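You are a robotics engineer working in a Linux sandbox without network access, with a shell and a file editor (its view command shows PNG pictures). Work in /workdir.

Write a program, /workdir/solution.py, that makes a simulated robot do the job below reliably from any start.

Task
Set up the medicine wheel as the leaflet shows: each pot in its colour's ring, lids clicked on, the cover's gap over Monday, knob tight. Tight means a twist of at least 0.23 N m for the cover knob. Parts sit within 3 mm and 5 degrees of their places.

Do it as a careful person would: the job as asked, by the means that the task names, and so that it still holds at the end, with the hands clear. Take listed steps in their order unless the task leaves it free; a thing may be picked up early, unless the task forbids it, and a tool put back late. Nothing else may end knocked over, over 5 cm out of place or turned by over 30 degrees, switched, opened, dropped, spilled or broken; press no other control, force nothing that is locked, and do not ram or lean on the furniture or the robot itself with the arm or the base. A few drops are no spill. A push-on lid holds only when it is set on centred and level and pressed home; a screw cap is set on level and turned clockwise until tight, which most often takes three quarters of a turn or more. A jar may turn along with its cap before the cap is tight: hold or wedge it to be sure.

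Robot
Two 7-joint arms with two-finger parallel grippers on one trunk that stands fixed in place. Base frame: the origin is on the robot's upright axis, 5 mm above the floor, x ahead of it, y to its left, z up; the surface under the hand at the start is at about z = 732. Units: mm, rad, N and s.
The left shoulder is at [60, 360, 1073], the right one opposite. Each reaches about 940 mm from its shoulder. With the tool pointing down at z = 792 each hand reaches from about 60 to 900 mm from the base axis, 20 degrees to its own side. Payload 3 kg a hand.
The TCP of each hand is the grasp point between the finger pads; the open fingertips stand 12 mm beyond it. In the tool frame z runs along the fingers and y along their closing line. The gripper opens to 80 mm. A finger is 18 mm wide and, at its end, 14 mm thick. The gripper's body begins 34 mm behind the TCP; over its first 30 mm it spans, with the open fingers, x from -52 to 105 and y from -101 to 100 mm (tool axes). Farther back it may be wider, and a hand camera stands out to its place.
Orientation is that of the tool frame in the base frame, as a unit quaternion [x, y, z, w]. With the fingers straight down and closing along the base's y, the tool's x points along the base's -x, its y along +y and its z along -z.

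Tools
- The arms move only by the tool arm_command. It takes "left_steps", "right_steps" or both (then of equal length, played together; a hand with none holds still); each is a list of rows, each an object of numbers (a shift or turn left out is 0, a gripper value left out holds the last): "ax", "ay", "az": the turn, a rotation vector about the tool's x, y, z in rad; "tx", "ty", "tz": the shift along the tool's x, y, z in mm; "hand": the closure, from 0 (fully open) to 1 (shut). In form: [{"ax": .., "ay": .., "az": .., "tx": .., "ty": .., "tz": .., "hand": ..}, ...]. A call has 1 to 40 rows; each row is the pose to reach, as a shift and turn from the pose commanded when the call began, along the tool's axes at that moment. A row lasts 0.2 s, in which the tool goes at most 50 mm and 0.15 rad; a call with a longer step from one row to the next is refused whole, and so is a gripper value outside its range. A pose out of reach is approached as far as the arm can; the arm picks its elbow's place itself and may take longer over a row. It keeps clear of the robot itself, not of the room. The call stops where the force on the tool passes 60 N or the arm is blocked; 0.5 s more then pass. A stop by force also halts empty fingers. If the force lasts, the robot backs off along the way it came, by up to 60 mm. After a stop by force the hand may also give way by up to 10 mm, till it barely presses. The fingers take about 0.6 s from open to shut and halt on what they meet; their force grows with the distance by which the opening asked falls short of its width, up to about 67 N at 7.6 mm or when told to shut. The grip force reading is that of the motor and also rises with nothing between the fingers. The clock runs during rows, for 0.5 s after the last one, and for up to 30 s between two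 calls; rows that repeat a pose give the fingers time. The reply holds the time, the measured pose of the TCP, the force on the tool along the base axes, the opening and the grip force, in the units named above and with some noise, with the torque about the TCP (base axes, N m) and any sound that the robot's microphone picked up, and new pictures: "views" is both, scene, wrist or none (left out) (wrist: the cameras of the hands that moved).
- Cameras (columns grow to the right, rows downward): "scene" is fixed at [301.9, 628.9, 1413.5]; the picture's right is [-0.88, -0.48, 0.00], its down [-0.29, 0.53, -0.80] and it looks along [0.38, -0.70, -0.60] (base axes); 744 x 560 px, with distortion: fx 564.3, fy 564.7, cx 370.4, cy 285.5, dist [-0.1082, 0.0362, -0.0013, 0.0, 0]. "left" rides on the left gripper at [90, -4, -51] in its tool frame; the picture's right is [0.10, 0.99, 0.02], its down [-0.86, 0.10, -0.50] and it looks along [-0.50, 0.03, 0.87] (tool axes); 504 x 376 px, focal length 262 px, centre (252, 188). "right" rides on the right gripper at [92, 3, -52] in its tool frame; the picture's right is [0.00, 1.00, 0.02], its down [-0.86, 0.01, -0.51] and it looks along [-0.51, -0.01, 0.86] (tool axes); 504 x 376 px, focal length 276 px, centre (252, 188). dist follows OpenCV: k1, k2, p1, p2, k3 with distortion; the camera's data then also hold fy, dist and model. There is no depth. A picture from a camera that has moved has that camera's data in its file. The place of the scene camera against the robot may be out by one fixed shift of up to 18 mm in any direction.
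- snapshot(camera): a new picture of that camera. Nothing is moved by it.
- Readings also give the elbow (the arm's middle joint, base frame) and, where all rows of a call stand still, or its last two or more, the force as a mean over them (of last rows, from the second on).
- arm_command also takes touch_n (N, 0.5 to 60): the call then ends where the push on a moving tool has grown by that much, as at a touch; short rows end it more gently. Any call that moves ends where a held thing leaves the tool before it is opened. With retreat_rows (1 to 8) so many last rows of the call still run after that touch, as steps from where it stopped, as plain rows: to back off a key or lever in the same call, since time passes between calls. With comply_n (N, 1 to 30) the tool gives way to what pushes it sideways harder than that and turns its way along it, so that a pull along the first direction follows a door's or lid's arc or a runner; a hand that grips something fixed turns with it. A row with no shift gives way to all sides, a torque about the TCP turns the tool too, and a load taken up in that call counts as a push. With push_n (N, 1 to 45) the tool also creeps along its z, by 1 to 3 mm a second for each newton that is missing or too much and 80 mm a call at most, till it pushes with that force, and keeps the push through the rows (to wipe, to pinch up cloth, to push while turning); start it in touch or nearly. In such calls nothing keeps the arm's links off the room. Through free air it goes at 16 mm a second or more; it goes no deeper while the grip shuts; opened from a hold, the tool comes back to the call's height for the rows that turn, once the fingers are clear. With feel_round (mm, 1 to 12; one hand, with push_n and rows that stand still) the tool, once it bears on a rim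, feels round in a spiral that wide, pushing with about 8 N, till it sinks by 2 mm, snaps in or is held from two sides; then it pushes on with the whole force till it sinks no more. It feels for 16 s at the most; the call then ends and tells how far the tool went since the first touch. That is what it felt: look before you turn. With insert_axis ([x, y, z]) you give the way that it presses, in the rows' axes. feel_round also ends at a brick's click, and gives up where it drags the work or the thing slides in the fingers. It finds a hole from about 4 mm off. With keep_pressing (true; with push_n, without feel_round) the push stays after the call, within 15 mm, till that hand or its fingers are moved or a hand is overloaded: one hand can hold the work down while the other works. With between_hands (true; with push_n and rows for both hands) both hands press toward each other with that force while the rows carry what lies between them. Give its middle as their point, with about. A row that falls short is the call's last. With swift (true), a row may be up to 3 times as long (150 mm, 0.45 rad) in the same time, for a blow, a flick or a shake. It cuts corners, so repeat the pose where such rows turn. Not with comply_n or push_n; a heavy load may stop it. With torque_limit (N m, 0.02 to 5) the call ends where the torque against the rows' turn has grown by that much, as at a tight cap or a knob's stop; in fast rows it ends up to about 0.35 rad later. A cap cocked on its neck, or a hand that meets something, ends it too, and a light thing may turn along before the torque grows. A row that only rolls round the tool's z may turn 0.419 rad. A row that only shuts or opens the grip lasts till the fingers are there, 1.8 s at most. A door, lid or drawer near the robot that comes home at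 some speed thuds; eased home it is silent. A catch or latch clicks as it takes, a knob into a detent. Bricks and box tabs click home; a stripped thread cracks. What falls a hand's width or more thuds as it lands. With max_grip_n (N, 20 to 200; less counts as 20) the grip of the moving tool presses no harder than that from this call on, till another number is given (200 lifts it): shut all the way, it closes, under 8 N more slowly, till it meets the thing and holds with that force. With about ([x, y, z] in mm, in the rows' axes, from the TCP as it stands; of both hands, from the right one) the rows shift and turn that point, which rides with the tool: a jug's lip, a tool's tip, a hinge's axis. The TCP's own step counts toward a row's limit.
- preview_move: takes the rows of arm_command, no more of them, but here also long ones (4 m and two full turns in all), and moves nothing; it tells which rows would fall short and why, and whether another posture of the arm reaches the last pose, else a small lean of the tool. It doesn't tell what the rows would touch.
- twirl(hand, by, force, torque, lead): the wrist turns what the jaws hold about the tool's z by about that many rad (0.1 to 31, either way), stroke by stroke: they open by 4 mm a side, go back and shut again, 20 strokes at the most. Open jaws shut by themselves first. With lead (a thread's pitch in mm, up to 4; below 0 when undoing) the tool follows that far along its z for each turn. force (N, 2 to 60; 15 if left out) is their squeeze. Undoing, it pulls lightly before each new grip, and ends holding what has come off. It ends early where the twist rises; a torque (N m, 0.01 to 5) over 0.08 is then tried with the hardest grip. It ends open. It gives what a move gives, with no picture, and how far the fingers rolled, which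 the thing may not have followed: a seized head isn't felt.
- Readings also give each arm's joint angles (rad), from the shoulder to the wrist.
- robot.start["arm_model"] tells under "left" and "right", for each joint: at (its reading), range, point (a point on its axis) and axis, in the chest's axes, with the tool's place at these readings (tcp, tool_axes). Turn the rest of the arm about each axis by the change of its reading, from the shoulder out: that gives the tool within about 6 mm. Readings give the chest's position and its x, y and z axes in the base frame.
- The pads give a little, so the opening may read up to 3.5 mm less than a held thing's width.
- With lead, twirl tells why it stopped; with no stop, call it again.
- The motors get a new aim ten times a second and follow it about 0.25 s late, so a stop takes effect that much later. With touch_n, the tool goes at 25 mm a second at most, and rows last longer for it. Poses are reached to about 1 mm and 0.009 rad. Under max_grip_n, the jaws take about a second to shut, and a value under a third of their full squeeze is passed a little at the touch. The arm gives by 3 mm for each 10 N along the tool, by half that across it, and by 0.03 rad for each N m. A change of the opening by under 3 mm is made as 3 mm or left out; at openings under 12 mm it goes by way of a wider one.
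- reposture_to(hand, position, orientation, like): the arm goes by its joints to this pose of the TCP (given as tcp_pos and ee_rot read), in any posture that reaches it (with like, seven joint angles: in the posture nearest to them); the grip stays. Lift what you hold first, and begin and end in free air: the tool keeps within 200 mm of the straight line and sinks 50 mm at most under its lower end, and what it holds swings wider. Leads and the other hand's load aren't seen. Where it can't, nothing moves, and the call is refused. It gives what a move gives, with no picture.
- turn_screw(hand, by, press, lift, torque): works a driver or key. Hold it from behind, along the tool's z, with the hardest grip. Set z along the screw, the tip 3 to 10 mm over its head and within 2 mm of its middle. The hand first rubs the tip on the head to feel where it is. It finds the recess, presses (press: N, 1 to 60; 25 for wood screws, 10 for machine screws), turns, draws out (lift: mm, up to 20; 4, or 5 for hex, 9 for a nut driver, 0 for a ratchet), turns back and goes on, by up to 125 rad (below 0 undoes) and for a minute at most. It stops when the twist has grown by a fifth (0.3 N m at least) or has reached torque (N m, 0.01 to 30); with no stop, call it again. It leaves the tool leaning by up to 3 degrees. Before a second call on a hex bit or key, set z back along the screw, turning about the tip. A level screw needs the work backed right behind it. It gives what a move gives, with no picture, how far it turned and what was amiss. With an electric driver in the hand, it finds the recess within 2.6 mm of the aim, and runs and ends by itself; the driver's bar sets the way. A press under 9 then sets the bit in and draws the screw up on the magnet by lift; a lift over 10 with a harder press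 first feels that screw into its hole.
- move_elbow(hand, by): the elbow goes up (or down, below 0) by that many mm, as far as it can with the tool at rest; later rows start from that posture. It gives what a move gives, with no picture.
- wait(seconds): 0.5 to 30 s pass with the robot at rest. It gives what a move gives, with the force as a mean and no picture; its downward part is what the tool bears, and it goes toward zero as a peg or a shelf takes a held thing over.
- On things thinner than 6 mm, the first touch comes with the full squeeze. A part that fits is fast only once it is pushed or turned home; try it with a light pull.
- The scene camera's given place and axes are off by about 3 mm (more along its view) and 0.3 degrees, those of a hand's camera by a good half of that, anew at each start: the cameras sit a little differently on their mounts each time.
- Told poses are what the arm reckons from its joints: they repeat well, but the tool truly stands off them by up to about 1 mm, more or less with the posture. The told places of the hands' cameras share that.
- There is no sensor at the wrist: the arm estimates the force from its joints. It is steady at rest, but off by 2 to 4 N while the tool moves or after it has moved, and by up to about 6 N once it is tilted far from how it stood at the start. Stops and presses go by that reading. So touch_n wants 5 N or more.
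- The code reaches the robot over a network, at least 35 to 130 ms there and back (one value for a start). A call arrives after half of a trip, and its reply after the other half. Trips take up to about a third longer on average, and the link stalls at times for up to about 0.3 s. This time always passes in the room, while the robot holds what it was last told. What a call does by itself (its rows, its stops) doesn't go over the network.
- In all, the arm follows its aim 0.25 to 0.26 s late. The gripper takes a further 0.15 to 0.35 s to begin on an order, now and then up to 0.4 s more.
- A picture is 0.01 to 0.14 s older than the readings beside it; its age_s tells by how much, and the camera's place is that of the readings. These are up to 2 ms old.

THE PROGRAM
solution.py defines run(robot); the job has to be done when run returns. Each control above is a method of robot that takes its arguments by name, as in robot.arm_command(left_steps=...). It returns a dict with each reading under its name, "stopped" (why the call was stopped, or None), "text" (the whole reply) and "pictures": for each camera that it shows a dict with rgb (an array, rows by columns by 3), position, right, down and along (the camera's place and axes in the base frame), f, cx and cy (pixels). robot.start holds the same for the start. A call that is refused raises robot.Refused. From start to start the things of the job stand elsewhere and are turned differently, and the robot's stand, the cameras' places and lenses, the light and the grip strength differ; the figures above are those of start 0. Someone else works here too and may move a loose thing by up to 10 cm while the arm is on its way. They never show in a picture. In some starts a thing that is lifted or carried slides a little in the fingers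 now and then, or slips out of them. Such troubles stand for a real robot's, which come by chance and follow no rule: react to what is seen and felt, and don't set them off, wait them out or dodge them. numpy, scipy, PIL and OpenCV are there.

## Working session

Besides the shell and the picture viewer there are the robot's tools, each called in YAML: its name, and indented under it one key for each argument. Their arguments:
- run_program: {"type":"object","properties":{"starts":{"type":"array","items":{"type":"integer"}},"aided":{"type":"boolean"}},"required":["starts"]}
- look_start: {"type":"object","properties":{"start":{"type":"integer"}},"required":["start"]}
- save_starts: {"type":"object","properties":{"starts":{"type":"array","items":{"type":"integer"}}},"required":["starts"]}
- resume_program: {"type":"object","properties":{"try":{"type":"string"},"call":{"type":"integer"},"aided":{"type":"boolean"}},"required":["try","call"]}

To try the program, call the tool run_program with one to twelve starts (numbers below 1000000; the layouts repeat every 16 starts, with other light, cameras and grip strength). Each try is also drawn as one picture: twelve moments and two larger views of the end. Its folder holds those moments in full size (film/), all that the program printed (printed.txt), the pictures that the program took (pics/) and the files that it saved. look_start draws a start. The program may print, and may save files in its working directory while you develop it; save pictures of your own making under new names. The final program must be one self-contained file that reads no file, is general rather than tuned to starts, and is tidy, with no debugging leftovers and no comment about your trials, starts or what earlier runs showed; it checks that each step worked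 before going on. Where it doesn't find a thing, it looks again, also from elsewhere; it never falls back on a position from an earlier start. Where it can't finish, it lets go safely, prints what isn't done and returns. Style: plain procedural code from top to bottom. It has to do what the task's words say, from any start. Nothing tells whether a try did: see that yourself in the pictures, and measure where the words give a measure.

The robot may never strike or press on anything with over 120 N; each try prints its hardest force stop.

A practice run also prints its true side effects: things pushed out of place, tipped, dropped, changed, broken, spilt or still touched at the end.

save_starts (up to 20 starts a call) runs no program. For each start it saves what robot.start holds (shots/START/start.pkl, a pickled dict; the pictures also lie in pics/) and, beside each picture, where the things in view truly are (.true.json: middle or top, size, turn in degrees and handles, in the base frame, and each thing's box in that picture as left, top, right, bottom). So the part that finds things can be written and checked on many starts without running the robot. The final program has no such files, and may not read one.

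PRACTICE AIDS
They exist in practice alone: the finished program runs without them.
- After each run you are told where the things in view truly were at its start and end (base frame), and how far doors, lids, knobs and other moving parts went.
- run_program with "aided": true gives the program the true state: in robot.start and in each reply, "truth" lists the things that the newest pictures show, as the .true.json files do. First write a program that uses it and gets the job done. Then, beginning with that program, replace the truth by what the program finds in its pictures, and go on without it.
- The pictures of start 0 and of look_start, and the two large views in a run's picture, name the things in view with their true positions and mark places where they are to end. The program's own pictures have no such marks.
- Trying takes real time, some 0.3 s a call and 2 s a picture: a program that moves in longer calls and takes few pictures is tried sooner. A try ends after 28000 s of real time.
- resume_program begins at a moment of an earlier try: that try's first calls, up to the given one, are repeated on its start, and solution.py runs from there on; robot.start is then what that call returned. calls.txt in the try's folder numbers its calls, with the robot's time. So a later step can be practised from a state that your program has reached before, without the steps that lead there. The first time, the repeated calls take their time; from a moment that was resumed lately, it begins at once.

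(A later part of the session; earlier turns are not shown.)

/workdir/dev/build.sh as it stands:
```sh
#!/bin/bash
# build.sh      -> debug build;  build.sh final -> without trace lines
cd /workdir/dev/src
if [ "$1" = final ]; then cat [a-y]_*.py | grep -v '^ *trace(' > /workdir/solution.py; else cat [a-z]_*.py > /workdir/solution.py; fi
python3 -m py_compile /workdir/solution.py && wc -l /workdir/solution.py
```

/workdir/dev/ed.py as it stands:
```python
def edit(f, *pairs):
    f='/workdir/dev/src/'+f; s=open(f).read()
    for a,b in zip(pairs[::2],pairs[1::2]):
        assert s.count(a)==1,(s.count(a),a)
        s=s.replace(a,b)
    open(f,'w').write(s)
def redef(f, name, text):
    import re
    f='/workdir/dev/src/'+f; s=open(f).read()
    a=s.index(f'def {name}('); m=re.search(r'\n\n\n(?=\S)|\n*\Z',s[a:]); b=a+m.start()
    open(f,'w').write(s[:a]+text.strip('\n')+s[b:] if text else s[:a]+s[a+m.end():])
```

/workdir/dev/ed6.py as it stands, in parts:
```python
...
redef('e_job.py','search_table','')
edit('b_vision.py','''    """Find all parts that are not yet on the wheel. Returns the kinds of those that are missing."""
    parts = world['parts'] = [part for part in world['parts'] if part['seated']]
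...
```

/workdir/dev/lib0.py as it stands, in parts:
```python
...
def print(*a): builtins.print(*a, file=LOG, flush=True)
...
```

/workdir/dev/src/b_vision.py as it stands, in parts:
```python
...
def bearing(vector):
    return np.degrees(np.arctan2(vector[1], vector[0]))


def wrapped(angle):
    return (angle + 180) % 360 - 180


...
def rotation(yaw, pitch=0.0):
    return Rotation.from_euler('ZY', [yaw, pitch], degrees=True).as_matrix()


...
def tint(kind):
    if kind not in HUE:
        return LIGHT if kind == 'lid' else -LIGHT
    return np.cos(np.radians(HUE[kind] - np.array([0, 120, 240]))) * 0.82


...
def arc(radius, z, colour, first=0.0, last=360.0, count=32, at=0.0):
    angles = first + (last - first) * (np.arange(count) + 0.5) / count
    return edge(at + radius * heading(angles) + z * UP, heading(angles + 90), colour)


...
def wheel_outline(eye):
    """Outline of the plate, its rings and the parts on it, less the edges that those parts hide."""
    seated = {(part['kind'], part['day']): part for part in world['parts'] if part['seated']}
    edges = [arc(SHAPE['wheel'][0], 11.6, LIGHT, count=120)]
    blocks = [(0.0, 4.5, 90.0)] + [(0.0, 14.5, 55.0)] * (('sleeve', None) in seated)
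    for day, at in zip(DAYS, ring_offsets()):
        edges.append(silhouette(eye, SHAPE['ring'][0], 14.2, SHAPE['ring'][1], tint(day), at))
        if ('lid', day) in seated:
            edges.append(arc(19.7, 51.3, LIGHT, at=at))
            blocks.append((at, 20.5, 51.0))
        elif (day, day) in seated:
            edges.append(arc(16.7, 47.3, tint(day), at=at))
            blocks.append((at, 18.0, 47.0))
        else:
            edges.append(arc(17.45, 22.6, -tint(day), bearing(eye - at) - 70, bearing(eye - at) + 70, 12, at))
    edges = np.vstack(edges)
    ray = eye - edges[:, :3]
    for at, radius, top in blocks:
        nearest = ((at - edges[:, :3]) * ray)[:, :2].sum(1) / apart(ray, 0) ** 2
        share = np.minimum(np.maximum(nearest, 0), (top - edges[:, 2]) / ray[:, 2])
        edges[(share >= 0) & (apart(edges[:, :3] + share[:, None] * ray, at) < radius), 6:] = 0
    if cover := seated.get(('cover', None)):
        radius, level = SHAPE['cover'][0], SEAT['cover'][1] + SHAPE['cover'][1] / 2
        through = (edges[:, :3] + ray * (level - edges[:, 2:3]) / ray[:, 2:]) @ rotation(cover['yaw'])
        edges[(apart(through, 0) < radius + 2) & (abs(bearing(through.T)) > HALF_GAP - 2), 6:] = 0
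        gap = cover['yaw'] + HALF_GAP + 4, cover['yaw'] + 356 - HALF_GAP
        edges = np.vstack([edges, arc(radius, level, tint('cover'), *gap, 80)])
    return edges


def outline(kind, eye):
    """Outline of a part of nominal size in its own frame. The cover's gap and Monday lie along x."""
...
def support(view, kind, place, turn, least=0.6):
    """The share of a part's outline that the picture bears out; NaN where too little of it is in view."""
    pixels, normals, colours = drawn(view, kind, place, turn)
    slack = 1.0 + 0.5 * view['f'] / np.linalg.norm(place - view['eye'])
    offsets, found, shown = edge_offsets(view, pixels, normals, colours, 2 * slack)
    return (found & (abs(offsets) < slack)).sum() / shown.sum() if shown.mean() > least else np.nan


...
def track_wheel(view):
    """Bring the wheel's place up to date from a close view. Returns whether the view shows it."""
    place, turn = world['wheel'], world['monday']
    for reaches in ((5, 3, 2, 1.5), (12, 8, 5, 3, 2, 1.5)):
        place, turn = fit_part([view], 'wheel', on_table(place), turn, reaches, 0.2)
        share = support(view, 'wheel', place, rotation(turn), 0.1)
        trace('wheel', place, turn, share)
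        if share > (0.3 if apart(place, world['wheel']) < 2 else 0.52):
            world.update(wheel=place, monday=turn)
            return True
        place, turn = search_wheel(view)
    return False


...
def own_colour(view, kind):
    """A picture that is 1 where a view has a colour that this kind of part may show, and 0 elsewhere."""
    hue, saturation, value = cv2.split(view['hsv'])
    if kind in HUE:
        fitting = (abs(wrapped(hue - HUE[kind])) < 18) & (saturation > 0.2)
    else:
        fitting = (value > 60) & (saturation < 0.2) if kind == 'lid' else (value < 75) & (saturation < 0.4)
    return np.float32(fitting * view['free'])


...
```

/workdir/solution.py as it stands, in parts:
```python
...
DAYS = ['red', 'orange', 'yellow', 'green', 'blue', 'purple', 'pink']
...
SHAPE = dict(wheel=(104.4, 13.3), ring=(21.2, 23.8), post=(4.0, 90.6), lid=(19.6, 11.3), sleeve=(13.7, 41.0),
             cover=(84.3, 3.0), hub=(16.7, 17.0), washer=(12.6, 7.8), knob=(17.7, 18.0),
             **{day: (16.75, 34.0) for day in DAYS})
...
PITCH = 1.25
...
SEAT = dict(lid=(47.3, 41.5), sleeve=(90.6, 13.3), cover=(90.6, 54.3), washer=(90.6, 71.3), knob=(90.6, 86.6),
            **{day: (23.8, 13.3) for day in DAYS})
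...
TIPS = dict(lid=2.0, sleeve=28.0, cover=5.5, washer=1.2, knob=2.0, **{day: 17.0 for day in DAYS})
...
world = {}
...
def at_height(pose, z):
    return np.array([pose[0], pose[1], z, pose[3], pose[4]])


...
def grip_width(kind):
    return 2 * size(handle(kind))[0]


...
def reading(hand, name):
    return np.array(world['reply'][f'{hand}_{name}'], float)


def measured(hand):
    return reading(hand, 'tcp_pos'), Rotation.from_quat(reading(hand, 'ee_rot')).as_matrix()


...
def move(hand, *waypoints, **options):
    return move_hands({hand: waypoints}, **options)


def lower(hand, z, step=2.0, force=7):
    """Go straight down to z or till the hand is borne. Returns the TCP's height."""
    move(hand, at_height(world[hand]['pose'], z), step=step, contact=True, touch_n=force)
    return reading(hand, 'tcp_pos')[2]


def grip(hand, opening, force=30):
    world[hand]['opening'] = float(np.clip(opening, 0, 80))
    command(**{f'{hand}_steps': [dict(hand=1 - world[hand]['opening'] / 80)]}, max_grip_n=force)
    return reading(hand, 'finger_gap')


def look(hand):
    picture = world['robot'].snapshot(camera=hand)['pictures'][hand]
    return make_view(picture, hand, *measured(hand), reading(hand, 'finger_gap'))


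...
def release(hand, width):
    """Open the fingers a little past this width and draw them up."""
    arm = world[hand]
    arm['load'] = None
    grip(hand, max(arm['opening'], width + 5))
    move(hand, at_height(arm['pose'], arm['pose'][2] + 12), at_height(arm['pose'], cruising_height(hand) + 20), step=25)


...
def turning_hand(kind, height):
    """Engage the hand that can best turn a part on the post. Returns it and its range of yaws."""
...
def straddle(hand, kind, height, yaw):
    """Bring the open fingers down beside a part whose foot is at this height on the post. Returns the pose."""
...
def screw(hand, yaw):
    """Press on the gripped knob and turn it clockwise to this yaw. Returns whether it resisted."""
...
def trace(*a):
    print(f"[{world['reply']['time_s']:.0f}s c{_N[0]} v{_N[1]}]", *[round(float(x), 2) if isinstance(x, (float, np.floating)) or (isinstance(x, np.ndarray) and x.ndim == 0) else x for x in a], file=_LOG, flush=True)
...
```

```bash
cd /workdir/dev; cat > /tmp/e.py <<'E'
from ed import *
edit('b_vision.py',
"""        edges = np.vstack([edges, arc(radius, level, tint('cover'), *gap, 80)])
""","""        edges = np.vstack([edges, arc(radius, level, tint('cover'), *gap, 80)])
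    if ('washer', None) in seated:
        edges = np.vstack([edges, arc(SHAPE['washer'][0], SEAT['washer'][1] + SHAPE['washer'][1] - 0.4, tint('washer'),
                                      bearing(eye) + 70, bearing(eye) + 290, 20)])
""",
"share = support(view, 'wheel', place, rotation(turn), 0.1)\n        trace","share = support(view, 'wheel', place, rotation(turn), 0.04)\n        trace",
"else (value < 75) & (saturation < 0.4)","else (value < 75) & (saturation * value < 28)")
E
python3 /tmp/e.py 2>&1 || (cp /tmp/e.py e_tmp.py && python3 e_tmp.py)
cat > x3.py <<'E'

# experiment: torque against angle at the knob's seat
def fit_skip(kinds, _f=fit_parts):
    return None if kinds[0] in DAYS + ['lid'] else _f(kinds)
fit_parts = fit_skip
def _steps(hand, d, n, tag):
    o = [round(reading(hand, 'ft_torque')[2], 2)]
    for k in range(n):
        move(hand, world[hand]['pose'] + [0, 0, 0, d, 0], contact=True)
        o.append(round(reading(hand, 'ft_torque')[2], 2))
    trace(tag, d, ' '.join(f'{x:.2f}' for x in o), 'lag', wrapped(bearing(measured(hand)[1][:, 1]) - 90 - world[hand]['pose'][3]), reading(hand, 'wrist_force'))
def tighten(cover):
    bottom = SEAT['washer'][1] + SHAPE['washer'][1]
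    hand, least, most = turning_hand('knob', bottom + TIPS['knob'])
    height = SEAT['knob'][1] - 1
    pose, resisted = straddle(hand, 'knob', height, most), 0
    lowest = pose[2] - (height - bottom) * world['scale'][1]
    for k in range(14):
        move(hand, pose, turn=20)
        grip(hand, 0, 60)
        resisted = resisted + 1 if screw(hand, least) else 0
        grip(hand, grip_width('knob') + 10)
        pose = at_height(pose, max(pose[2] - PITCH * (most - world[hand]['pose'][3]) / 360, lowest))
        if resisted > 1: break
    def regrip(press=7, force=60):
        move(hand, at_height(world[hand]['pose'], reading(hand, 'tcp_pos')[2]), contact=True)
        grip(hand, grip_width('knob') + 10)
        move(hand, pose, turn=20)
        move(hand, at_height(pose, pose[2] + 110)); track_wheel(look(hand)); pose[:2] = world['wheel'][:2]; move(hand, at_height(pose, pose[2] + 25)); lower(hand, pose[2], 4.0)
        grip(hand, 0, force)
        move(hand, at_height(pose, reading(hand, 'tcp_pos')[2] - press), contact=True)
    pose[3] -= 70
    regrip(); _steps(hand, 1.0, 25, 'BACK')
    regrip(); _steps(hand, -1.5, 45, 'FORTH')
    regrip(); _steps(hand, 1.0, 25, 'BACK')
    regrip(20, 200); _steps(hand, -2.0, 45, 'HARD')
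    regrip(); _steps(hand, 1.0, 25, 'BACK')
    move(hand, at_height(world[hand]['pose'], reading(hand, 'tcp_pos')[2]), contact=True)
    release(hand, grip_width('knob'))
E
./build.sh; cat x3.py >> ../solution.py; grep -n "washer', None" src/b_vision.py
```

```text
Traceback (most recent call last):
  File "/tmp/e.py", line 1, in <module>
    from ed import *
ModuleNotFoundError: No module named 'ed'
1532 /workdir/solution.py
174:    if ('washer', None) in seated:
```

run_program:
  starts: [56,55,78,79,64,53]
  aided: true

```text
start 56: the program ran to its end; ended at 864 s after 566 calls; force stops 0; side effects: none; picture: runs/016_start56/film.png
truly, at the start (base frame, mm): medicine wheel base middle [602.0, 35.0, 853.0], turned 35.0 degrees; red pot middle [809.0, 234.0, 823.0], turned -60.0 degrees; orange pot middle [543.0, 400.0, 823.0], turned 95.0 degrees; yellow pot middle [411.0, 440.0, 823.0], turned 66.0 degrees; green pot middle [901.0, 453.0, 823.0], turned 1.0 degrees; blue pot middle [698.0, 259.0, 823.0], turned -38.0 degrees; purple pot middle [621.0, 311.0, 823.0], turned -108.0 degrees; pink pot middle [613.0, 393.0, 823.0], turned 153.0 degrees; centre sleeve middle [494.0, 278.0, 826.0], turned -154.0 degrees; slotted cover middle [900.0, -221.0, 814.0], turned 174.0 degrees; thick washer middle [766.0, -224.0, 808.0], turned 12.0 degrees; pot lid middle [760.0, -122.0, 810.0], turned 113.0 degrees; pot lid middle [671.0, -427.0, 810.0], turned -121.0 degrees; pot lid middle [501.0, -264.0, 810.0], turned -49.0 degrees; pot lid middle [471.0, -350.0, 810.0], turned 135.0 degrees; pot lid middle [803.0, 64.0, 810.0], turned 12.0 degrees
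truly, at the end (base frame, mm): medicine wheel base middle [606.0, 36.0, 853.0], turned 69.0 degrees; red pot middle [809.0, 234.0, 823.0], turned -60.0 degrees; orange pot middle [543.0, 400.0, 823.0], turned 95.0 degrees; yellow pot middle [411.0, 440.0, 823.0], turned 66.0 degrees; green pot middle [901.0, 453.0, 823.0], turned 1.0 degrees; blue pot middle [698.0, 259.0, 823.0], turned -38.0 degrees; purple pot middle [621.0, 311.0, 823.0], turned -108.0 degrees; pink pot middle [613.0, 393.0, 823.0], turned 153.0 degrees; slotted cover middle [603.0, 38.0, 872.0], turned 68.0 degrees; thick washer middle [607.0, 36.0, 886.0], turned 46.0 degrees; pot lid middle [760.0, -122.0, 810.0], turned 113.0 degrees; pot lid middle [671.0, -427.0, 810.0], turned -121.0 degrees; pot lid middle [501.0, -264.0, 810.0], turned -49.0 degrees; pot lid middle [471.0, -350.0, 810.0], turned 135.0 degrees; pot lid middle [803.0, 64.0, 810.0], turned 12.0 degrees; pot lid middle [675.0, -171.0, 810.0], turned 34.0 degrees

start 55: the program ran to its end; ended at 649 s after 486 calls; force stops 0; side effects: none; picture: runs/016_start55/film.png
truly, at the start (base frame, mm): medicine wheel base middle [601.0, -139.0, 697.0], turned 57.0 degrees; red pot middle [541.0, 118.0, 671.0], turned -100.0 degrees; orange pot middle [806.0, -47.0, 671.0], turned -72.0 degrees; yellow pot middle [547.0, 35.0, 671.0], turned -17.0 degrees; green pot middle [809.0, -114.0, 671.0], turned -95.0 degrees; blue pot middle [729.0, 265.0, 671.0], turned -90.0 degrees; purple pot middle [769.0, 184.0, 671.0], turned 117.0 degrees; pink pot middle [720.0, 88.0, 671.0], turned -92.0 degrees; centre sleeve middle [560.0, 229.0, 674.0], turned 115.0 degrees; slotted cover middle [885.0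, -416.0, 663.0], turned -105.0 degrees; thick washer middle [569.0, -484.0, 659.0], turned 130.0 degrees; pot lid middle [489.0, -303.0, 661.0], turned 88.0 degrees; pot lid middle [418.0, -501.0, 661.0], turned 39.0 degrees; pot lid middle [480.0, -428.0, 661.0], turned -22.0 degrees; pot lid middle [807.0, 127.0, 661.0], turned 174.0 degrees; pot lid middle [620.0, -523.0, 661.0], turned -115.0 degrees
truly, at the end (base frame, mm): medicine wheel base middle [601.0, -136.0, 697.0], turned 60.0 degrees; red pot middle [541.0, 118.0, 671.0], turned -100.0 degrees; orange pot middle [806.0, -47.0, 671.0], turned -72.0 degrees; yellow pot middle [547.0, 35.0, 671.0], turned -17.0 degrees; green pot middle [809.0, -114.0, 671.0], turned -95.0 degrees; blue pot middle [729.0, 265.0, 671.0], turned -90.0 degrees; purple pot middle [769.0, 184.0, 671.0], turned 117.0 degrees; pink pot middle [720.0, 88.0, 671.0], turned -92.0 degrees; centre sleeve middle [601.0, -136.0, 687.0], turned 116.0 degrees; slotted cover middle [598.0, -135.0, 713.0], turned 59.0 degrees; thick washer middle [602.0, -136.0, 725.0], turned 139.0 degrees; pot lid middle [489.0, -303.0, 661.0], turned 88.0 degrees; pot lid middle [418.0, -501.0, 661.0], turned 39.0 degrees; pot lid middle [480.0, -428.0, 661.0], turned -22.0 degrees; pot lid middle [807.0, 127.0, 661.0], turned 174.0 degrees; pot lid middle [620.0, -523.0, 661.0], turned -115.0 degrees

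start 78: the program ran to its end; ended at 690 s after 491 calls; force stops 0; side effects: none; picture: runs/016_start78/film.png
truly, at the start (base frame, mm): medicine wheel base middle [673.0, 58.0, 657.0], turned 68.0 degrees; red pot middle [540.0, 369.0, 632.0], turned -80.0 degrees; orange pot middle [408.0, 381.0, 632.0], turned 73.0 degrees; yellow pot middle [707.0, 325.0, 632.0], turned -132.0 degrees; green pot middle [666.0, 426.0, 632.0], turned -141.0 degrees; blue pot middle [356.0, 69.0, 632.0], turned -10.0 degrees; purple pot middle [363.0, 263.0, 632.0], turned -63.0 degrees; pink pot middle [460.0, 45.0, 632.0], turned 172.0 degrees; centre sleeve middle [520.0, 228.0, 635.0], turned 81.0 degrees; slotted cover middle [823.0, -225.0, 624.0], turned 99.0 degrees; thick washer middle [438.0, -280.0, 620.0], turned -6.0 degrees; pot lid middle [522.0, 102.0, 622.0], turned -34.0 degrees; pot lid middle [455.0, -18.0, 622.0], turned -163.0 degrees; pot lid middle [586.0, 417.0, 622.0], turned -107.0 degrees; pot lid middle [696.0, -441.0, 622.0], turned 107.0 degrees; pot lid middle [494.0, -120.0, 622.0], turned -121.0 degrees
truly, at the end (base frame, mm): medicine wheel base middle [690.0, 48.0, 657.0], turned 47.0 degrees; red pot middle [540.0, 369.0, 632.0], turned -80.0 degrees; orange pot middle [408.0, 381.0, 632.0], turned 73.0 degrees; yellow pot middle [707.0, 325.0, 632.0], turned -132.0 degrees; green pot middle [666.0, 426.0, 632.0], turned -141.0 degrees; blue pot middle [356.0, 69.0, 632.0], turned -10.0 degrees; purple pot middle [363.0, 263.0, 632.0], turned -63.0 degrees; pink pot middle [460.0, 45.0, 632.0], turned 172.0 degrees; slotted cover middle [688.0, 50.0, 673.0], turned 47.0 degrees; pot lid middle [522.0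, 102.0, 622.0], turned -34.0 degrees; pot lid middle [455.0, -18.0, 622.0], turned -163.0 degrees; pot lid middle [586.0, 417.0, 622.0], turned -107.0 degrees; pot lid middle [696.0, -441.0, 622.0], turned 107.0 degrees; pot lid middle [494.0, -120.0, 622.0], turned -121.0 degrees; pot lid middle [596.0, -108.0, 622.0], turned -113.0 degrees; pot lid middle [880.0, -394.0, 622.0], turned -140.0 degrees

start 79: the program ran to its end; ended at 654 s after 474 calls; force stops 0; side effects: none; picture: runs/016_start79/film.png
truly, at the start (base frame, mm): medicine wheel base middle [702.0, -127.0, 839.0], turned 96.0 degrees; red pot middle [689.0, 57.0, 810.0], turned -145.0 degrees; orange pot middle [714.0, 202.0, 810.0], turned -156.0 degrees; yellow pot middle [486.0, -53.0, 810.0], turned -142.0 degrees; green pot middle [455.0, 133.0, 810.0], turned -172.0 degrees; blue pot middle [820.0, 239.0, 810.0], turned 102.0 degrees; purple pot middle [822.0, 113.0, 810.0], turned 84.0 degrees; pink pot middle [627.0, 294.0, 810.0], turned -154.0 degrees; slotted cover middle [814.0, -479.0, 801.0], turned -141.0 degrees; thick washer middle [755.0, 33.0, 796.0], turned 76.0 degrees; pot lid middle [444.0, -531.0, 798.0], turned -107.0 degrees; pot lid middle [588.0, -457.0, 798.0], turned 167.0 degrees; pot lid middle [632.0, -393.0, 798.0], turned 145.0 degrees; pot lid middle [603.0, -295.0, 798.0], turned 6.0 degrees; pot lid middle [496.0, -285.0, 798.0], turned 0.0 degrees; pot lid middle [531.0, -587.0, 798.0], turned 10.0 degrees
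truly, at the end (base frame, mm): medicine wheel base middle [707.0, -121.0, 839.0], turned 93.0 degrees; red pot middle [689.0, 57.0, 810.0], turned -145.0 degrees; orange pot middle [714.0, 202.0, 810.0], turned -156.0 degrees; yellow pot middle [486.0, -53.0, 810.0], turned -142.0 degrees; blue pot middle [820.0, 239.0, 810.0], turned 102.0 degrees; purple pot middle [822.0, 113.0, 810.0], turned 84.0 degrees; pink pot middle [627.0, 294.0, 810.0], turned -154.0 degrees; slotted cover middle [703.0, -121.0, 857.0], turned 93.0 degrees; thick washer middle [707.0, -121.0, 870.0], turned 100.0 degrees; pot lid middle [444.0, -531.0, 798.0], turned -107.0 degrees; pot lid middle [588.0, -457.0, 798.0], turned 167.0 degrees; pot lid middle [632.0, -393.0, 798.0], turned 145.0 degrees; pot lid middle [603.0, -295.0, 798.0], turned 6.0 degrees; pot lid middle [496.0, -285.0, 798.0], turned 0.0 degrees; pot lid middle [531.0, -587.0, 798.0], turned 10.0 degrees; pot lid middle [675.0, -658.0, 798.0], turned 177.0 degrees
Stopped: row 1 steps farther than a row can; nothing moved. Not done: knob.

start 64: the program ran to its end; ended at 650 s after 490 calls; force stops 1, the hardest at 60 N; side effects: none; picture: runs/016_start64/film.png
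truly, at the start (base frame, mm): medicine wheel base middle [717.0, -70.0, 776.0], turned -164.0 degrees; red pot middle [549.0, 131.0, 749.0], turned 94.0 degrees; orange pot middle [857.0, 265.0, 749.0], turned 15.0 degrees; yellow pot middle [757.0, 128.0, 749.0], turned 23.0 degrees; green pot middle [609.0, 289.0, 749.0], turned -124.0 degrees; blue pot middle [643.0, 160.0, 749.0], turned -118.0 degrees; purple pot middle [729.0, 192.0, 749.0], turned -25.0 degrees; pink pot middle [472.0, -113.0, 749.0], turned -123.0 degrees; centre sleeve middle [583.0, -23.0, 752.0], turned 19.0 degrees; slotted cover middle [737.0, -322.0, 741.0], turned 80.0 degrees; pot lid middle [553.0, -333.0, 738.0], turned 5.0 degrees; pot lid middle [857.0, -504.0, 738.0], turned 59.0 degrees; pot lid middle [624.0, -557.0, 738.0], turned -146.0 degrees; pot lid middle [559.0, -418.0, 738.0], turned -94.0 degrees; pot lid middle [580.0, -275.0, 738.0], turned 29.0 degrees; pot lid middle [819.0, 145.0, 738.0], turned 47.0 degrees
truly, at the end (base frame, mm): medicine wheel base middle [720.0, -68.0, 776.0], turned 160.0 degrees; red pot middle [549.0, 131.0, 749.0], turned 94.0 degrees; orange pot middle [857.0, 265.0, 749.0], turned 15.0 degrees; yellow pot middle [757.0, 128.0, 749.0], turned 23.0 degrees; green pot middle [609.0, 289.0, 749.0], turned -124.0 degrees; blue pot middle [643.0, 160.0, 749.0], turned -118.0 degrees; purple pot middle [729.0, 192.0, 749.0], turned -25.0 degrees; pink pot middle [472.0, -113.0, 749.0], turned -123.0 degrees; centre sleeve middle [720.0, -68.0, 765.0], turned -20.0 degrees; slotted cover middle [718.0, -72.0, 794.0], turned 160.0 degrees; pot lid middle [553.0, -333.0, 738.0], turned 5.0 degrees; pot lid middle [857.0, -504.0, 738.0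], turned 59.0 degrees; pot lid middle [624.0, -557.0, 738.0], turned -146.0 degrees; pot lid middle [559.0, -418.0, 738.0], turned -94.0 degrees; pot lid middle [580.0, -275.0, 738.0], turned 29.0 degrees; pot lid middle [365.0, -366.0, 738.0], turned 165.0 degrees

start 53: the program ran to its end; ended at 589 s after 455 calls; force stops 0; side effects: none; picture: runs/016_start53/film.png
truly, at the start (base frame, mm): medicine wheel base middle [752.0, 50.0, 785.0], turned -93.0 degrees; red pot middle [859.0, 431.0, 757.0], turned -129.0 degrees; orange pot middle [890.0, 333.0, 757.0], turned 148.0 degrees; yellow pot middle [538.0, 135.0, 757.0], turned 58.0 degrees; green pot middle [901.0, 234.0, 757.0], turned -120.0 degrees; blue pot middle [635.0, 334.0, 757.0], turned 38.0 degrees; purple pot middle [744.0, 198.0, 757.0], turned 21.0 degrees; pink pot middle [782.0, 335.0, 757.0], turned -4.0 degrees; centre sleeve middle [581.0, 80.0, 760.0], turned -108.0 degrees; slotted cover middle [875.0, -257.0, 749.0], turned -107.0 degrees; thick washer middle [685.0, -424.0, 744.0], turned 86.0 degrees; pot lid middle [434.0, -284.0, 746.0], turned -63.0 degrees; pot lid middle [500.0, -220.0, 746.0], turned 71.0 degrees; pot lid middle [819.0, 231.0, 746.0], turned 77.0 degrees; pot lid middle [540.0, -315.0, 746.0], turned -33.0 degrees; pot lid middle [535.0, 17.0, 746.0], turned -95.0 degrees
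truly, at the end (base frame, mm): medicine wheel base middle [754.0, 53.0, 785.0], turned -71.0 degrees; red pot middle [859.0, 431.0, 757.0], turned -129.0 degrees; orange pot middle [890.0, 333.0, 757.0], turned 148.0 degrees; yellow pot middle [538.0, 135.0, 757.0], turned 58.0 degrees; green pot middle [901.0, 234.0, 757.0], turned -120.0 degrees; blue pot middle [635.0, 334.0, 757.0], turned 38.0 degrees; purple pot middle [744.0, 198.0, 757.0], turned 21.0 degrees; pink pot middle [782.0, 335.0, 757.0], turned -4.0 degrees; centre sleeve middle [754.0, 53.0, 774.0], turned -85.0 degrees; slotted cover middle [758.0, 55.0, 802.0], turned -70.0 degrees; pot lid middle [434.0, -284.0, 746.0], turned -63.0 degrees; pot lid middle [500.0, -220.0, 746.0], turned 71.0 degrees; pot lid middle [819.0, 231.0, 746.0], turned 77.0 degrees; pot lid middle [540.0, -315.0, 746.0], turned -33.0 degrees; pot lid middle [535.0, 17.0, 746.0], turned -95.0 degrees; pot lid middle [571.0, -166.0, 746.0], turned 106.0 degrees
```

```bash
cd /workdir; for s in 56 55 78 79 64 53; do echo "=== $s"; grep ' stroke ' runs/016_start$s/log.txt | python3 -c "
import sys,re
o=[]
for l in sys.stdin:
    m=re.search(r'stroke ([-\d.]+) \[.*?\] \[(.*?)\]',l); t=float(m.group(2).split()[2]); o.append(f'{float(m.group(1)):.0f}:{t:.2f}'+('S' if 'stopped' in l else ''))
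print(' '.join(o))"; tac runs/016_start$s/log.txt | sed '/ stroke /q' | tac | grep -E 'BACK|FORTH|HARD|wheel|SOUND' | sed -E 's/^\[[^]]*\] //; s/([ -])0\./\1./g' | cut -c1-330; grep -E 'STOP|SOUND' runs/016_start$s/log.txt | grep -v 'torque grew' | cut -c1-200; done
```

```text
=== 56
272:0.12 272:0.04 272:0.12 272:0.19 272:0.01 272:0.05 272:0.07 272:0.20 272:0.43 272:0.59 272:0.49 19:-0.03S 272:0.34 272:0.37 256:0.02S
wheel [606.82  34.25 804.97] 305.26 .48
BACK 1.0 .19 -.27 -.45 -.41 -.52 -.40 -.25 -.40 -.44 -.33 -.42 -.36 -.23 -.15 -.36 -.27 -.27 -.06 -.15 -.16 -.20 -.15 -.09 -.15 -.24 -.15 lag -.49 [ .  -.1 11.5]
wheel [606.03  33.86 804.89] 305.23 .49
FORTH -1.5 .15 .43 .51 .53 .55 .42 .40 .55 .40 .32 .42 .47 .45 .48 .45 .34 .29 .27 .31 .28 .29 .23 .24 .35 .29 .31 .50 .36 .34 .35 .33 .12 .34 .38 .39 .32 .45 .54 .56 .41 .41 .39 .25 .47 .32 .30 lag .58 [1.3 .1 7.2]
wheel [605.77  34.03 804.96] 305.18 .49
BACK 1.0 .07 -.37 -.44 -.32 -.43 -.37 -.20 -.42 -.24 -.22 -.17 -.25 -.34 -.25 -.32 -.29 -.27 -.07 -.11 -.10 -.13 -.26 -.27 -.25 -.22 -.27 lag -.72 [-.2 -.7  7.7]
wheel [605.94  33.74 804.91] 305.14 .5
HARD -2.0 -.07 .13 .08 .15 .19 .14 .06 .17 .30 .61 .69 .77 .66 .61 .75 .66 .72 .64 .76 .70 .78 .77 .57 .57 .56 .73 .76 .71 .56 .72 .64 .66 .68 .67 .68 .74 .74 .71 .64 .63 .77 .64 .65 .52 .51 .78 lag 1.41 [ .5 -2.2 21.2]
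wheel [607.29  35.51 804.92] 303.18 .56
BACK 1.0 .13 -.31 -.33 -.27 -.34 -.32 -.27 -.31 -.30 -.31 -.29 -.25 -.31 -.36 -.30 -.27 -.44 -.32 -.32 -.30 -.32 -.30 -.22 -.18 -.35 -.25 lag -1.06 [-.5 -2.  11.8]
[165s c119 v63] STOP stopped in row 14 (right hand): the held thing left the tool; the commanded pose is now the measured one
=== 55
272:0.00 272:-0.04 272:-0.09 272:0.01 272:-0.08 272:0.14 272:0.06 272:0.18 13:-0.31S 1:-0.07S
wheel [ 600.67 -138.    655.7 ] -30.49 .85
BACK 1.0 -.17 -.21 -.51 -.63 -.57 -.43 -.57 -.44 -.42 -.18 -.59 -.62 -.38 -.05 -.39 -.12 -.19 -.18 -.01 -.24 .04 -.07 -.16 -.26 -.14 .05 lag -.21 [-7.9 -4.6 19.3]
wheel [ 600.64 -139.01  655.71] -29.56 .82
FORTH -1.5 -.13 .34 .14 .23 .23 .43 .25 .35 .29 .15 .48 .40 .46 .48 .27 .57 .61 .75 .53 .62 .69 .70 .60 .79 .75 .73 .90 .97 1.05 .91 .97 .98 .90 .85 .90 .65 .67 .73 .97 1.11 1.16 1.07 1.09 1.15 1.15 1.26 lag 2.52 [-4.5 -4.1 16.3]
wheel [ 602.05 -136.98  655.61] -33.28 .84
BACK 1.0 -.19 -.45 -.79 -1.05 -1.29 -1.15 -1.22 -1.13 -1.00 -1.03 -1.03 -.90 -.81 -.65 -.88 -.99 -.94 -1.00 -.79 -.78 -.68 -.69 -.72 -.63 -1.03 -.87 lag -1.59 [ 1.2  1.1 10.6]
wheel [ 601.75 -137.22  655.71] -31.48 .81
HARD -2.0 -.10 .25 .49 .86 .81 .95 .86 1.01 1.14 1.07 1.27 1.23 1.24 1.44 1.50 1.26 1.35 1.58 1.59 1.70 1.73 1.72 1.76 1.65 1.46 1.54 1.55 1.42 1.47 1.36 1.27 1.35 1.28 1.09 1.10 1.09 1.00 1.04 .75 .82 .77 .58 .78 .64 .68 1.04 lag 1.74 [-5.6 -1.4 30.1]
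wheel [ 600.97 -137.75  655.72] -34.5 .8
BACK 1.0 -.06 -.65 -.91 -1.18 -1.25 -1.11 -1.42 -1.42 -1.50 -1.37 -1.38 -.61 -.88 -1.09 -1.34 -1.23 -1.53 -1.32 -.86 -.94 -1.08 -.93 -.78 -1.40 -.52 -.98 lag -2.06 [-.5 -2.  13.3]
=== 78
272:-0.21 272:0.03 272:-0.11 272:-0.28 272:-0.16 272:-0.24 272:-0.08 272:0.04 260:0.00S 20:0.06S
wheel [702.87  16.08 616.83] 341.14 .84
BACK 1.0 -.20 -.58 -.73 -.63 -.67 -.66 -.75 -.76 -.53 -.67 -.54 -.58 -.46 -.46 -.53 -.61 -.64 -.51 -.56 -.42 -.65 -.43 -.47 -.55 -.50 -.34 lag -.39 [-3.  -3.7  9.3]
wheel [703.04  15.49 616.88] 342.13 .83
FORTH -1.5 -.17 -.06 .16 .25 .21 .08 .23 .25 .30 .32 .33 .37 .30 .38 .35 -.05 .14 .20 .25 .14 .29 .12 .15 -.23 -.04 .16 .29 .09 .13 .37 .35 .02 .33 .64 .14 .08 .30 .74 .32 .81 .77 .85 .50 .93 .68 .46 lag 1.82 [ 1.4 -.8  6.6]
wheel [704.48  18.88 616.81] 340.55 .62
BACK 1.0 .33 -.22 -.57 -.56 -.56 -.72 -.66 -.66 -.60 -.57 -.63 -.60 -.50 -.51 -.49 -.46 -.45 -.50 -.54 -.58 -.57 -.48 -.60 -.64 -.64 -.68 lag -1.07 [-1.8 -4.1  7.8]
wheel [704.84  18.65 616.8 ] 340.72 .62
HARD -2.0 -.11 .03 -.03 -.06 .06 .27 .38 .79 .83 1.06 1.05 1.18 1.19 1.13 1.20 1.31 1.23 1.23 1.16 .75 .89 .90 .91 .59 .60 .76 .62 .45 .57 .53 .59 .62 .73 .38 .37 .49 .47 .50 .63 .51 .05 .03 .23 .18 .25 .27 lag .93 [-15.1 -10.4  26.1]
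wheel [706.11  19.58 616.7 ] 340.72 .02
wheel [691.15  48.68 616.7 ] 267.59 .62
BACK 1.0 .10 -.35 -.78 -.80 -.77 -.82 -.85 -.80 -.78 -.85 -.80 -.79 -.77 -.71 -.59 -.75 -.64 -.67 -.52 -.46 -.53 -.44 -.62 -.51 -.56 -.40 lag -.96 [-1.2 -.3  5.9]
=== 79
272:0.04 272:0.08 272:0.00 272:-0.05 272:-0.04 272:0.04 272:-0.02 272:0.03 94:-0.09S 6:-0.44S
wheel [ 701.75 -128.24  793.26] 5.94 .75
BACK 1.0 .07 -.30 -.22 -.27 -.29 -.22 -.18 -.11 -.03 -.08 -.05 -.01 .03 -.09 -.22 -.19 -.20 -.22 -.17 -.30 -.38 -.42 -.43 -.45 -.29 -.30 lag -.83 [-3.9 -4.   7.4]
wheel [ 702.11 -128.33  793.29] 5.86 .73
FORTH -1.5 .06 .14 .34 .32 .12 .26 .10 .03 -.05 .10 .16 .12 .15 .37 .48 .30 .44 .31 .43 .33 .44 .58 .71 .67 .61 .75 .72 .91 .82 .96 .87 .94 .90 .91 .73 .72 .71 .62 .60 .67 .61 .35 .58 .38 .44 .47 lag 1.27 [ 2.6 -.4  4.6]
wheel [ 701.33 -127.79  793.27] 5.19 .78
BACK 1.0 .11 -.56 -.79 -.83 -.65 -.66 -.84 -.87 -.84 -.80 -.90 -.85 -.71 -.53 -.47 -.71 -.57 -.38 -.51 -.57 -.63 -.68 -.59 -.52 -.20 -.31 lag -.61 [-6.1 -1.5  8.3]
wheel [ 702.25 -127.4   793.31] 5.19 .77
HARD -2.0 -.12 .05 .33 .44 .56 .59 .42 .14 .35 .24 .23 .10 .34 .41 .45 .65 .54 .52 .70 .53 .90 .55 .92 .77 .90 1.05 .88 .81 1.01 1.17 1.04 .94 .92 1.20 .93 1.29 .93 1.09 1.08 .76 .45 .47 .63 .10 .36 .68 lag 1.18 [-21.5 -15.1  21.4]
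=== 64
272:0.14 272:0.10 272:0.18 272:0.09 272:0.09 272:0.12 272:0.12 272:0.10 272:0.23 206:0.15S 20:-0.10S
wheel [718.45 -68.59 733.05] 105.22 .6
BACK 1.0 .22 -.06 -.49 -.24 -.43 -.41 -.49 -.35 -.39 -.42 -.36 -.36 -.27 -.30 -.18 -.21 -.17 -.26 -.25 -.24 -.18 -.21 -.17 -.13 -.09 -.11 lag -.1 [ .4  .  12.1]
wheel [719.53 -68.63 732.99] 107.07 .54
FORTH -1.5 .21 .42 .35 .42 .42 .40 .49 .49 .55 .50 .59 .49 .47 .52 .47 .52 .60 .53 .64 .57 .45 .29 .64 .49 .49 .66 .35 .53 .27 .40 .33 .22 .23 .27 .41 .62 .41 .30 .43 .62 .37 .53 .48 .06 .55 .55 lag .8 [-2.9 -.2 10.1]
wheel [720.05 -68.03 733.02] 102.15 .48
BACK 1.0 .29 -.02 -.12 -.26 -.30 -.41 -.35 -.41 -.38 -.36 -.24 -.34 -.37 -.17 -.23 -.27 -.27 -.26 -.24 -.15 -.16 -.20 -.13 -.07 -.11 -.09 lag -.33 [-1.7 -2.7 14.2]
wheel [720.77 -68.44 733.03] 103.97 .53
HARD -2.0 .22 .46 .37 .45 .36 .40 .54 .57 .73 .79 .80 .68 .95 .90 .95 1.07 1.16 1.19 1.20 1.24 1.32 1.39 1.35 1.39 1.31 1.21 1.20 1.06 1.11 1.11 .95 .86 .66 .88 .83 .87 .88 .80 .75 .71 .61 .67 .47 .41 1.00 .91 lag 1.9 [ 2.9 -.2 18.2]
wheel [720.98 -69.19 732.94] 104.43 .51
BACK 1.0 -.03 -.42 -.39 -.42 -.40 -.46 -.67 -.37 -.47 -.61 -.43 -.18 -.36 -.19 -.42 -.56 -.37 -.45 -.58 -.16 .10 -.03 -.49 -.39 -.27 -.37 lag -1.14 [ 1.6  .9 10.8]
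[107s c89 v53] STOP stopped in row 13 (right hand): the force on the tool passed its limit at 60 N (the readings are from after the stop); the commanded pose is now the m
[184s c132 v67] STOP stopped in row 5 (right hand): the held thing left the tool; the commanded pose is now the measured one
=== 53
160:0.22 276:-0.07 276:0.33 276:0.13 276:0.20 276:0.12 276:0.05 63:-0.12S 3:0.07S
wheel [753.13  50.58 740.12] 178.27 .83
BACK 1.0 .38 .10 -.06 .06 -.19 .22 .03 -.14 .02 .00 .17 .02 .01 .18 .25 -.03 .15 .03 -.05 -.09 .02 -.10 -.06 .06 .04 .00 lag -.3 [ 3.4  .4 10.6]
wheel [753.52  50.53 740.11] 177.8 .83
FORTH -1.5 -.08 .07 .15 .22 .17 .11 .22 .08 .25 .10 .10 .21 -.01 .36 .09 .25 .23 .09 .10 .33 .52 .63 .40 .62 .48 .53 .51 .88 .92 .96 .96 1.01 .83 .72 1.10 .99 1.02 .91 .77 .64 .55 .49 .58 .54 .58 .68 lag 1.31 [-.4  .8 11.5]
wheel [753.    50.41 740.09] 175.8 .83
BACK 1.0 .22 .02 -.38 -.56 -.86 -.21 -.43 -.55 -.55 -.60 -.88 -.62 -.36 -.38 -.26 -.16 -.36 -.25 -.38 -.37 -.56 -.38 -.45 -.52 -.69 -.45 lag -.99 [-1.3  4.6 11.5]
wheel [754.27  51.21 740.1 ] 179.08 .84
HARD -2.0 -.28 .28 .49 .44 .44 .77 .85 .59 1.08 .84 1.24 1.18 1.23 .77 1.30 1.02 1.59 .98 1.40 1.44 1.38 1.64 1.82 1.95 1.73 1.78 1.59 1.55 1.61 1.62 1.57 1.77 1.59 1.49 1.44 1.35 1.32 1.10 1.11 1.18 1.01 .90 .71 .66 .52 .98 lag 1.24 [-5.1 -1.8 25.9]
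wheel [754.5   53.66 740.07] 175.96 .83
BACK 1.0 -.36 -.29 -.83 -.04 -.22 -.27 -.27 -.23 -.26 -.05 -.42 -.37 -.57 -.09 -.68 -.44 -.58 -.68 -.18 -.47 -.50 -.33 -.21 -.11 -.09 -.40 lag -.75 [-1.7 -2.   8.2]
```

```bash
cd /workdir
grep -E '^(8[5-9]|9[0-2]) ' runs/016_start64/replies.txt | sed 's/ q \[[^]]*\]//' | cut -c1-330; echo; tail -8 runs/016_start79/replies.txt | sed 's/ q \[[^]]*\]//' | cut -c1-260; echo; grep -B2 -A2 'limit at 60' runs/014_start53/replies.txt | sed 's/ q \[[^]]*\]//' | cut -c1-300; grep -c 'limit at 60' runs/01[2-6]*/replies.txt | grep -v ':0'; grep calibrate runs/016_start64/log.txt runs/013_start64/log.txt | cut -c1-220
```

```text
86 104.2 right 5 {} [728.2, -63.1, 868.6] F [0.6, 0.3, 0.4] T [-0.08, -0.03, 0.17] gap 80.0 []
88 107.2 right 3 {} [716.8, -69.3, 854.1] F [1.8, 0.7, 1.4] T [-0.13, 0.13, 0.13] gap 0.0 []
89 110.2 right 22 {'touch_n': 7} [716.5, -69.3, 833.4] F [0.7, 0.9, 0.8] T [-0.08, 0.16, -0.04] gap 9.9 ['stops so far: 1, the hardest at 60 N', 'stopped in row 13 (right hand): the force on the tool passed its limit at 60 N (the readings are from after the stop); the commanded pose is now the measured one']
90 111.1 right 1 {} [717.0, -69.0, 853.6] F [0.6, 1.3, 0.2] T [-0.14, 0.12, -0.04] gap 0.0 ['stops so far: 1, the hardest at 60 N']
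91 118.1 right 22 {} [330.4, -479.7, 1130.8] F [0.5, 0.4, 0.2] T [-0.11, 0.11, 0.07] gap 80.0 ['stops so far: 1, the hardest at 60 N']
92 123.4 left 22 {} [614.2, 74.6, 761.7] F [0.7, 0.9, -2.0] T [-0.13, 0.08, -0.12] gap 0.0 ['stops so far: 1, the hardest at 60 N']

466 643.1 right 1 {} [699.4, -133.5, 879.8] F [-16.9, -15.6, 19.6] T [0.47, 0.1, 0.47] gap 36.3 []
467 643.9 right 1 {} [698.8, -133.4, 879.7] F [-20.0, -16.5, 21.6] T [0.39, 0.2, 0.63] gap 35.9 []
468 644.7 right 1 {} [698.3, -132.8, 878.7] F [-20.5, -14.5, 21.6] T [0.2, -0.07, 0.1] gap 35.9 []
469 645.5 right 1 {} [698.4, -132.3, 878.6] F [-19.9, -14.6, 19.7] T [0.23, -0.35, 0.36] gap 35.9 []
470 646.2 right 1 {} [697.9, -132.3, 878.4] F [-21.5, -15.1, 21.4] T [0.32, -0.07, 0.68] gap 35.7 []
471 647.0 right 1 {} [699.3, -128.9, 878.5] F [-11.5, -7.1, 4.3] T [0.36, -0.18, 0.1] gap 35.7 []
472 648.6 right 1 {'max_grip_n': 30} [699.7, -128.7, 878.4] F [0.4, -1.4, -0.6] T [0.09, 0.16, -0.13] gap 47.7 []
473 653.7 right 22 {} [329.8, -480.0, 1239.8] F [0.6, 0.7, -3.1] T [-0.13, 0.09, 0.0] gap 47.7 []

88 107.0 left 3 {} [751.5, 51.0, 860.6] F [-0.3, -0.7, 0.4] T [0.09, 0.06, 0.09] gap 0.0 []
89 110.2 left 22 {'touch_n': 7} [752.3, 51.0, 841.9] F [0.3, 2.1, 0.7] T [-0.13, 0.19, 0.15] gap 0.0 ["stopped in row 13 (left hand): the force on the tool changed by as much as was asked; the commanded pose now lies on the row's line, as far along as the tool got"]
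90 110.8 left 1 {} [752.3, 50.7, 842.0] F [-0.1, 0.9, 1.8] T [0.07, 0.05, -0.02] gap 0.1 ['stops so far: 1, the hardest at 60 N', 'stopped in row 1 (left hand): the force on the tool passed its limit at 60 N (the readings are from after the stop); the commanded pose is now the measured one']
91 117.9 left 24 {} [330.3, 479.4, 1178.8] F [1.1, 1.7, 1.7] T [-0.23, 0.04, 0.0] gap 79.8 ['stops so far: 1, the hardest at 60 N']
92 123.2 right 22 {} [614.7, -104.4, 769.3] F [-0.2, -1.8, -2.3] T [0.26, 0.06, 0.22] gap 0.0 ['stops so far: 1, the hardest at 60 N']
runs/014_start53/replies.txt:1
runs/016_start64/replies.txt:1
runs/016_start64/log.txt:[104s c87 v53] calibrate right [716.85 -69.24 105.85 716.83 -69.57 105.84   1.06  -1.06  -1.43  -0.6    0.02   0.02   0.01] [0.86 0.88 0.87 0.83 0.85]
runs/016_start64/log.txt:[111s c90 v53] calibrate right [716.84 -69.24 105.85 716.85 -69.55 105.87   1.06  -1.1   -1.44  -0.05   0.02   0.02   0.  ] [0.85 0.85 0.85 0.85 0.84]
runs/016_start64/log.txt:[147s c104 v58] calibrate left [715.92 -69.01 105.93 716.06 -68.81 105.99   1.06  -0.29  -0.38   1.57  -0.13  -0.03   0.02] [0.87 0.88 0.87 0.83 0.88]
runs/013_start64/log.txt:[104s c87 v53] calibrate right [716.77 -69.38 105.88 716.44 -69.02 105.89   1.06  -1.02  -1.73  -0.63  -0.03   0.05  -0.03] [0.85 0.89 0.87 0.84 0.89]
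runs/013_start64/log.txt:[112s c90 v53] calibrate right [716.76 -69.37 105.89 716.39 -68.91 105.92   1.06  -1.08  -1.81  -0.32  -0.04   0.06  -0.05] [0.85 0.88 0.87 0.85 0.87]
runs/013_start64/log.txt:[145s c104 v58] calibrate left [715.96 -69.09 105.95 715.99 -68.68 106.01   1.06  -0.28  -0.25   1.09  -0.12  -0.01   0.02] [0.88 0.89 0.9  0.85 0.87]
```

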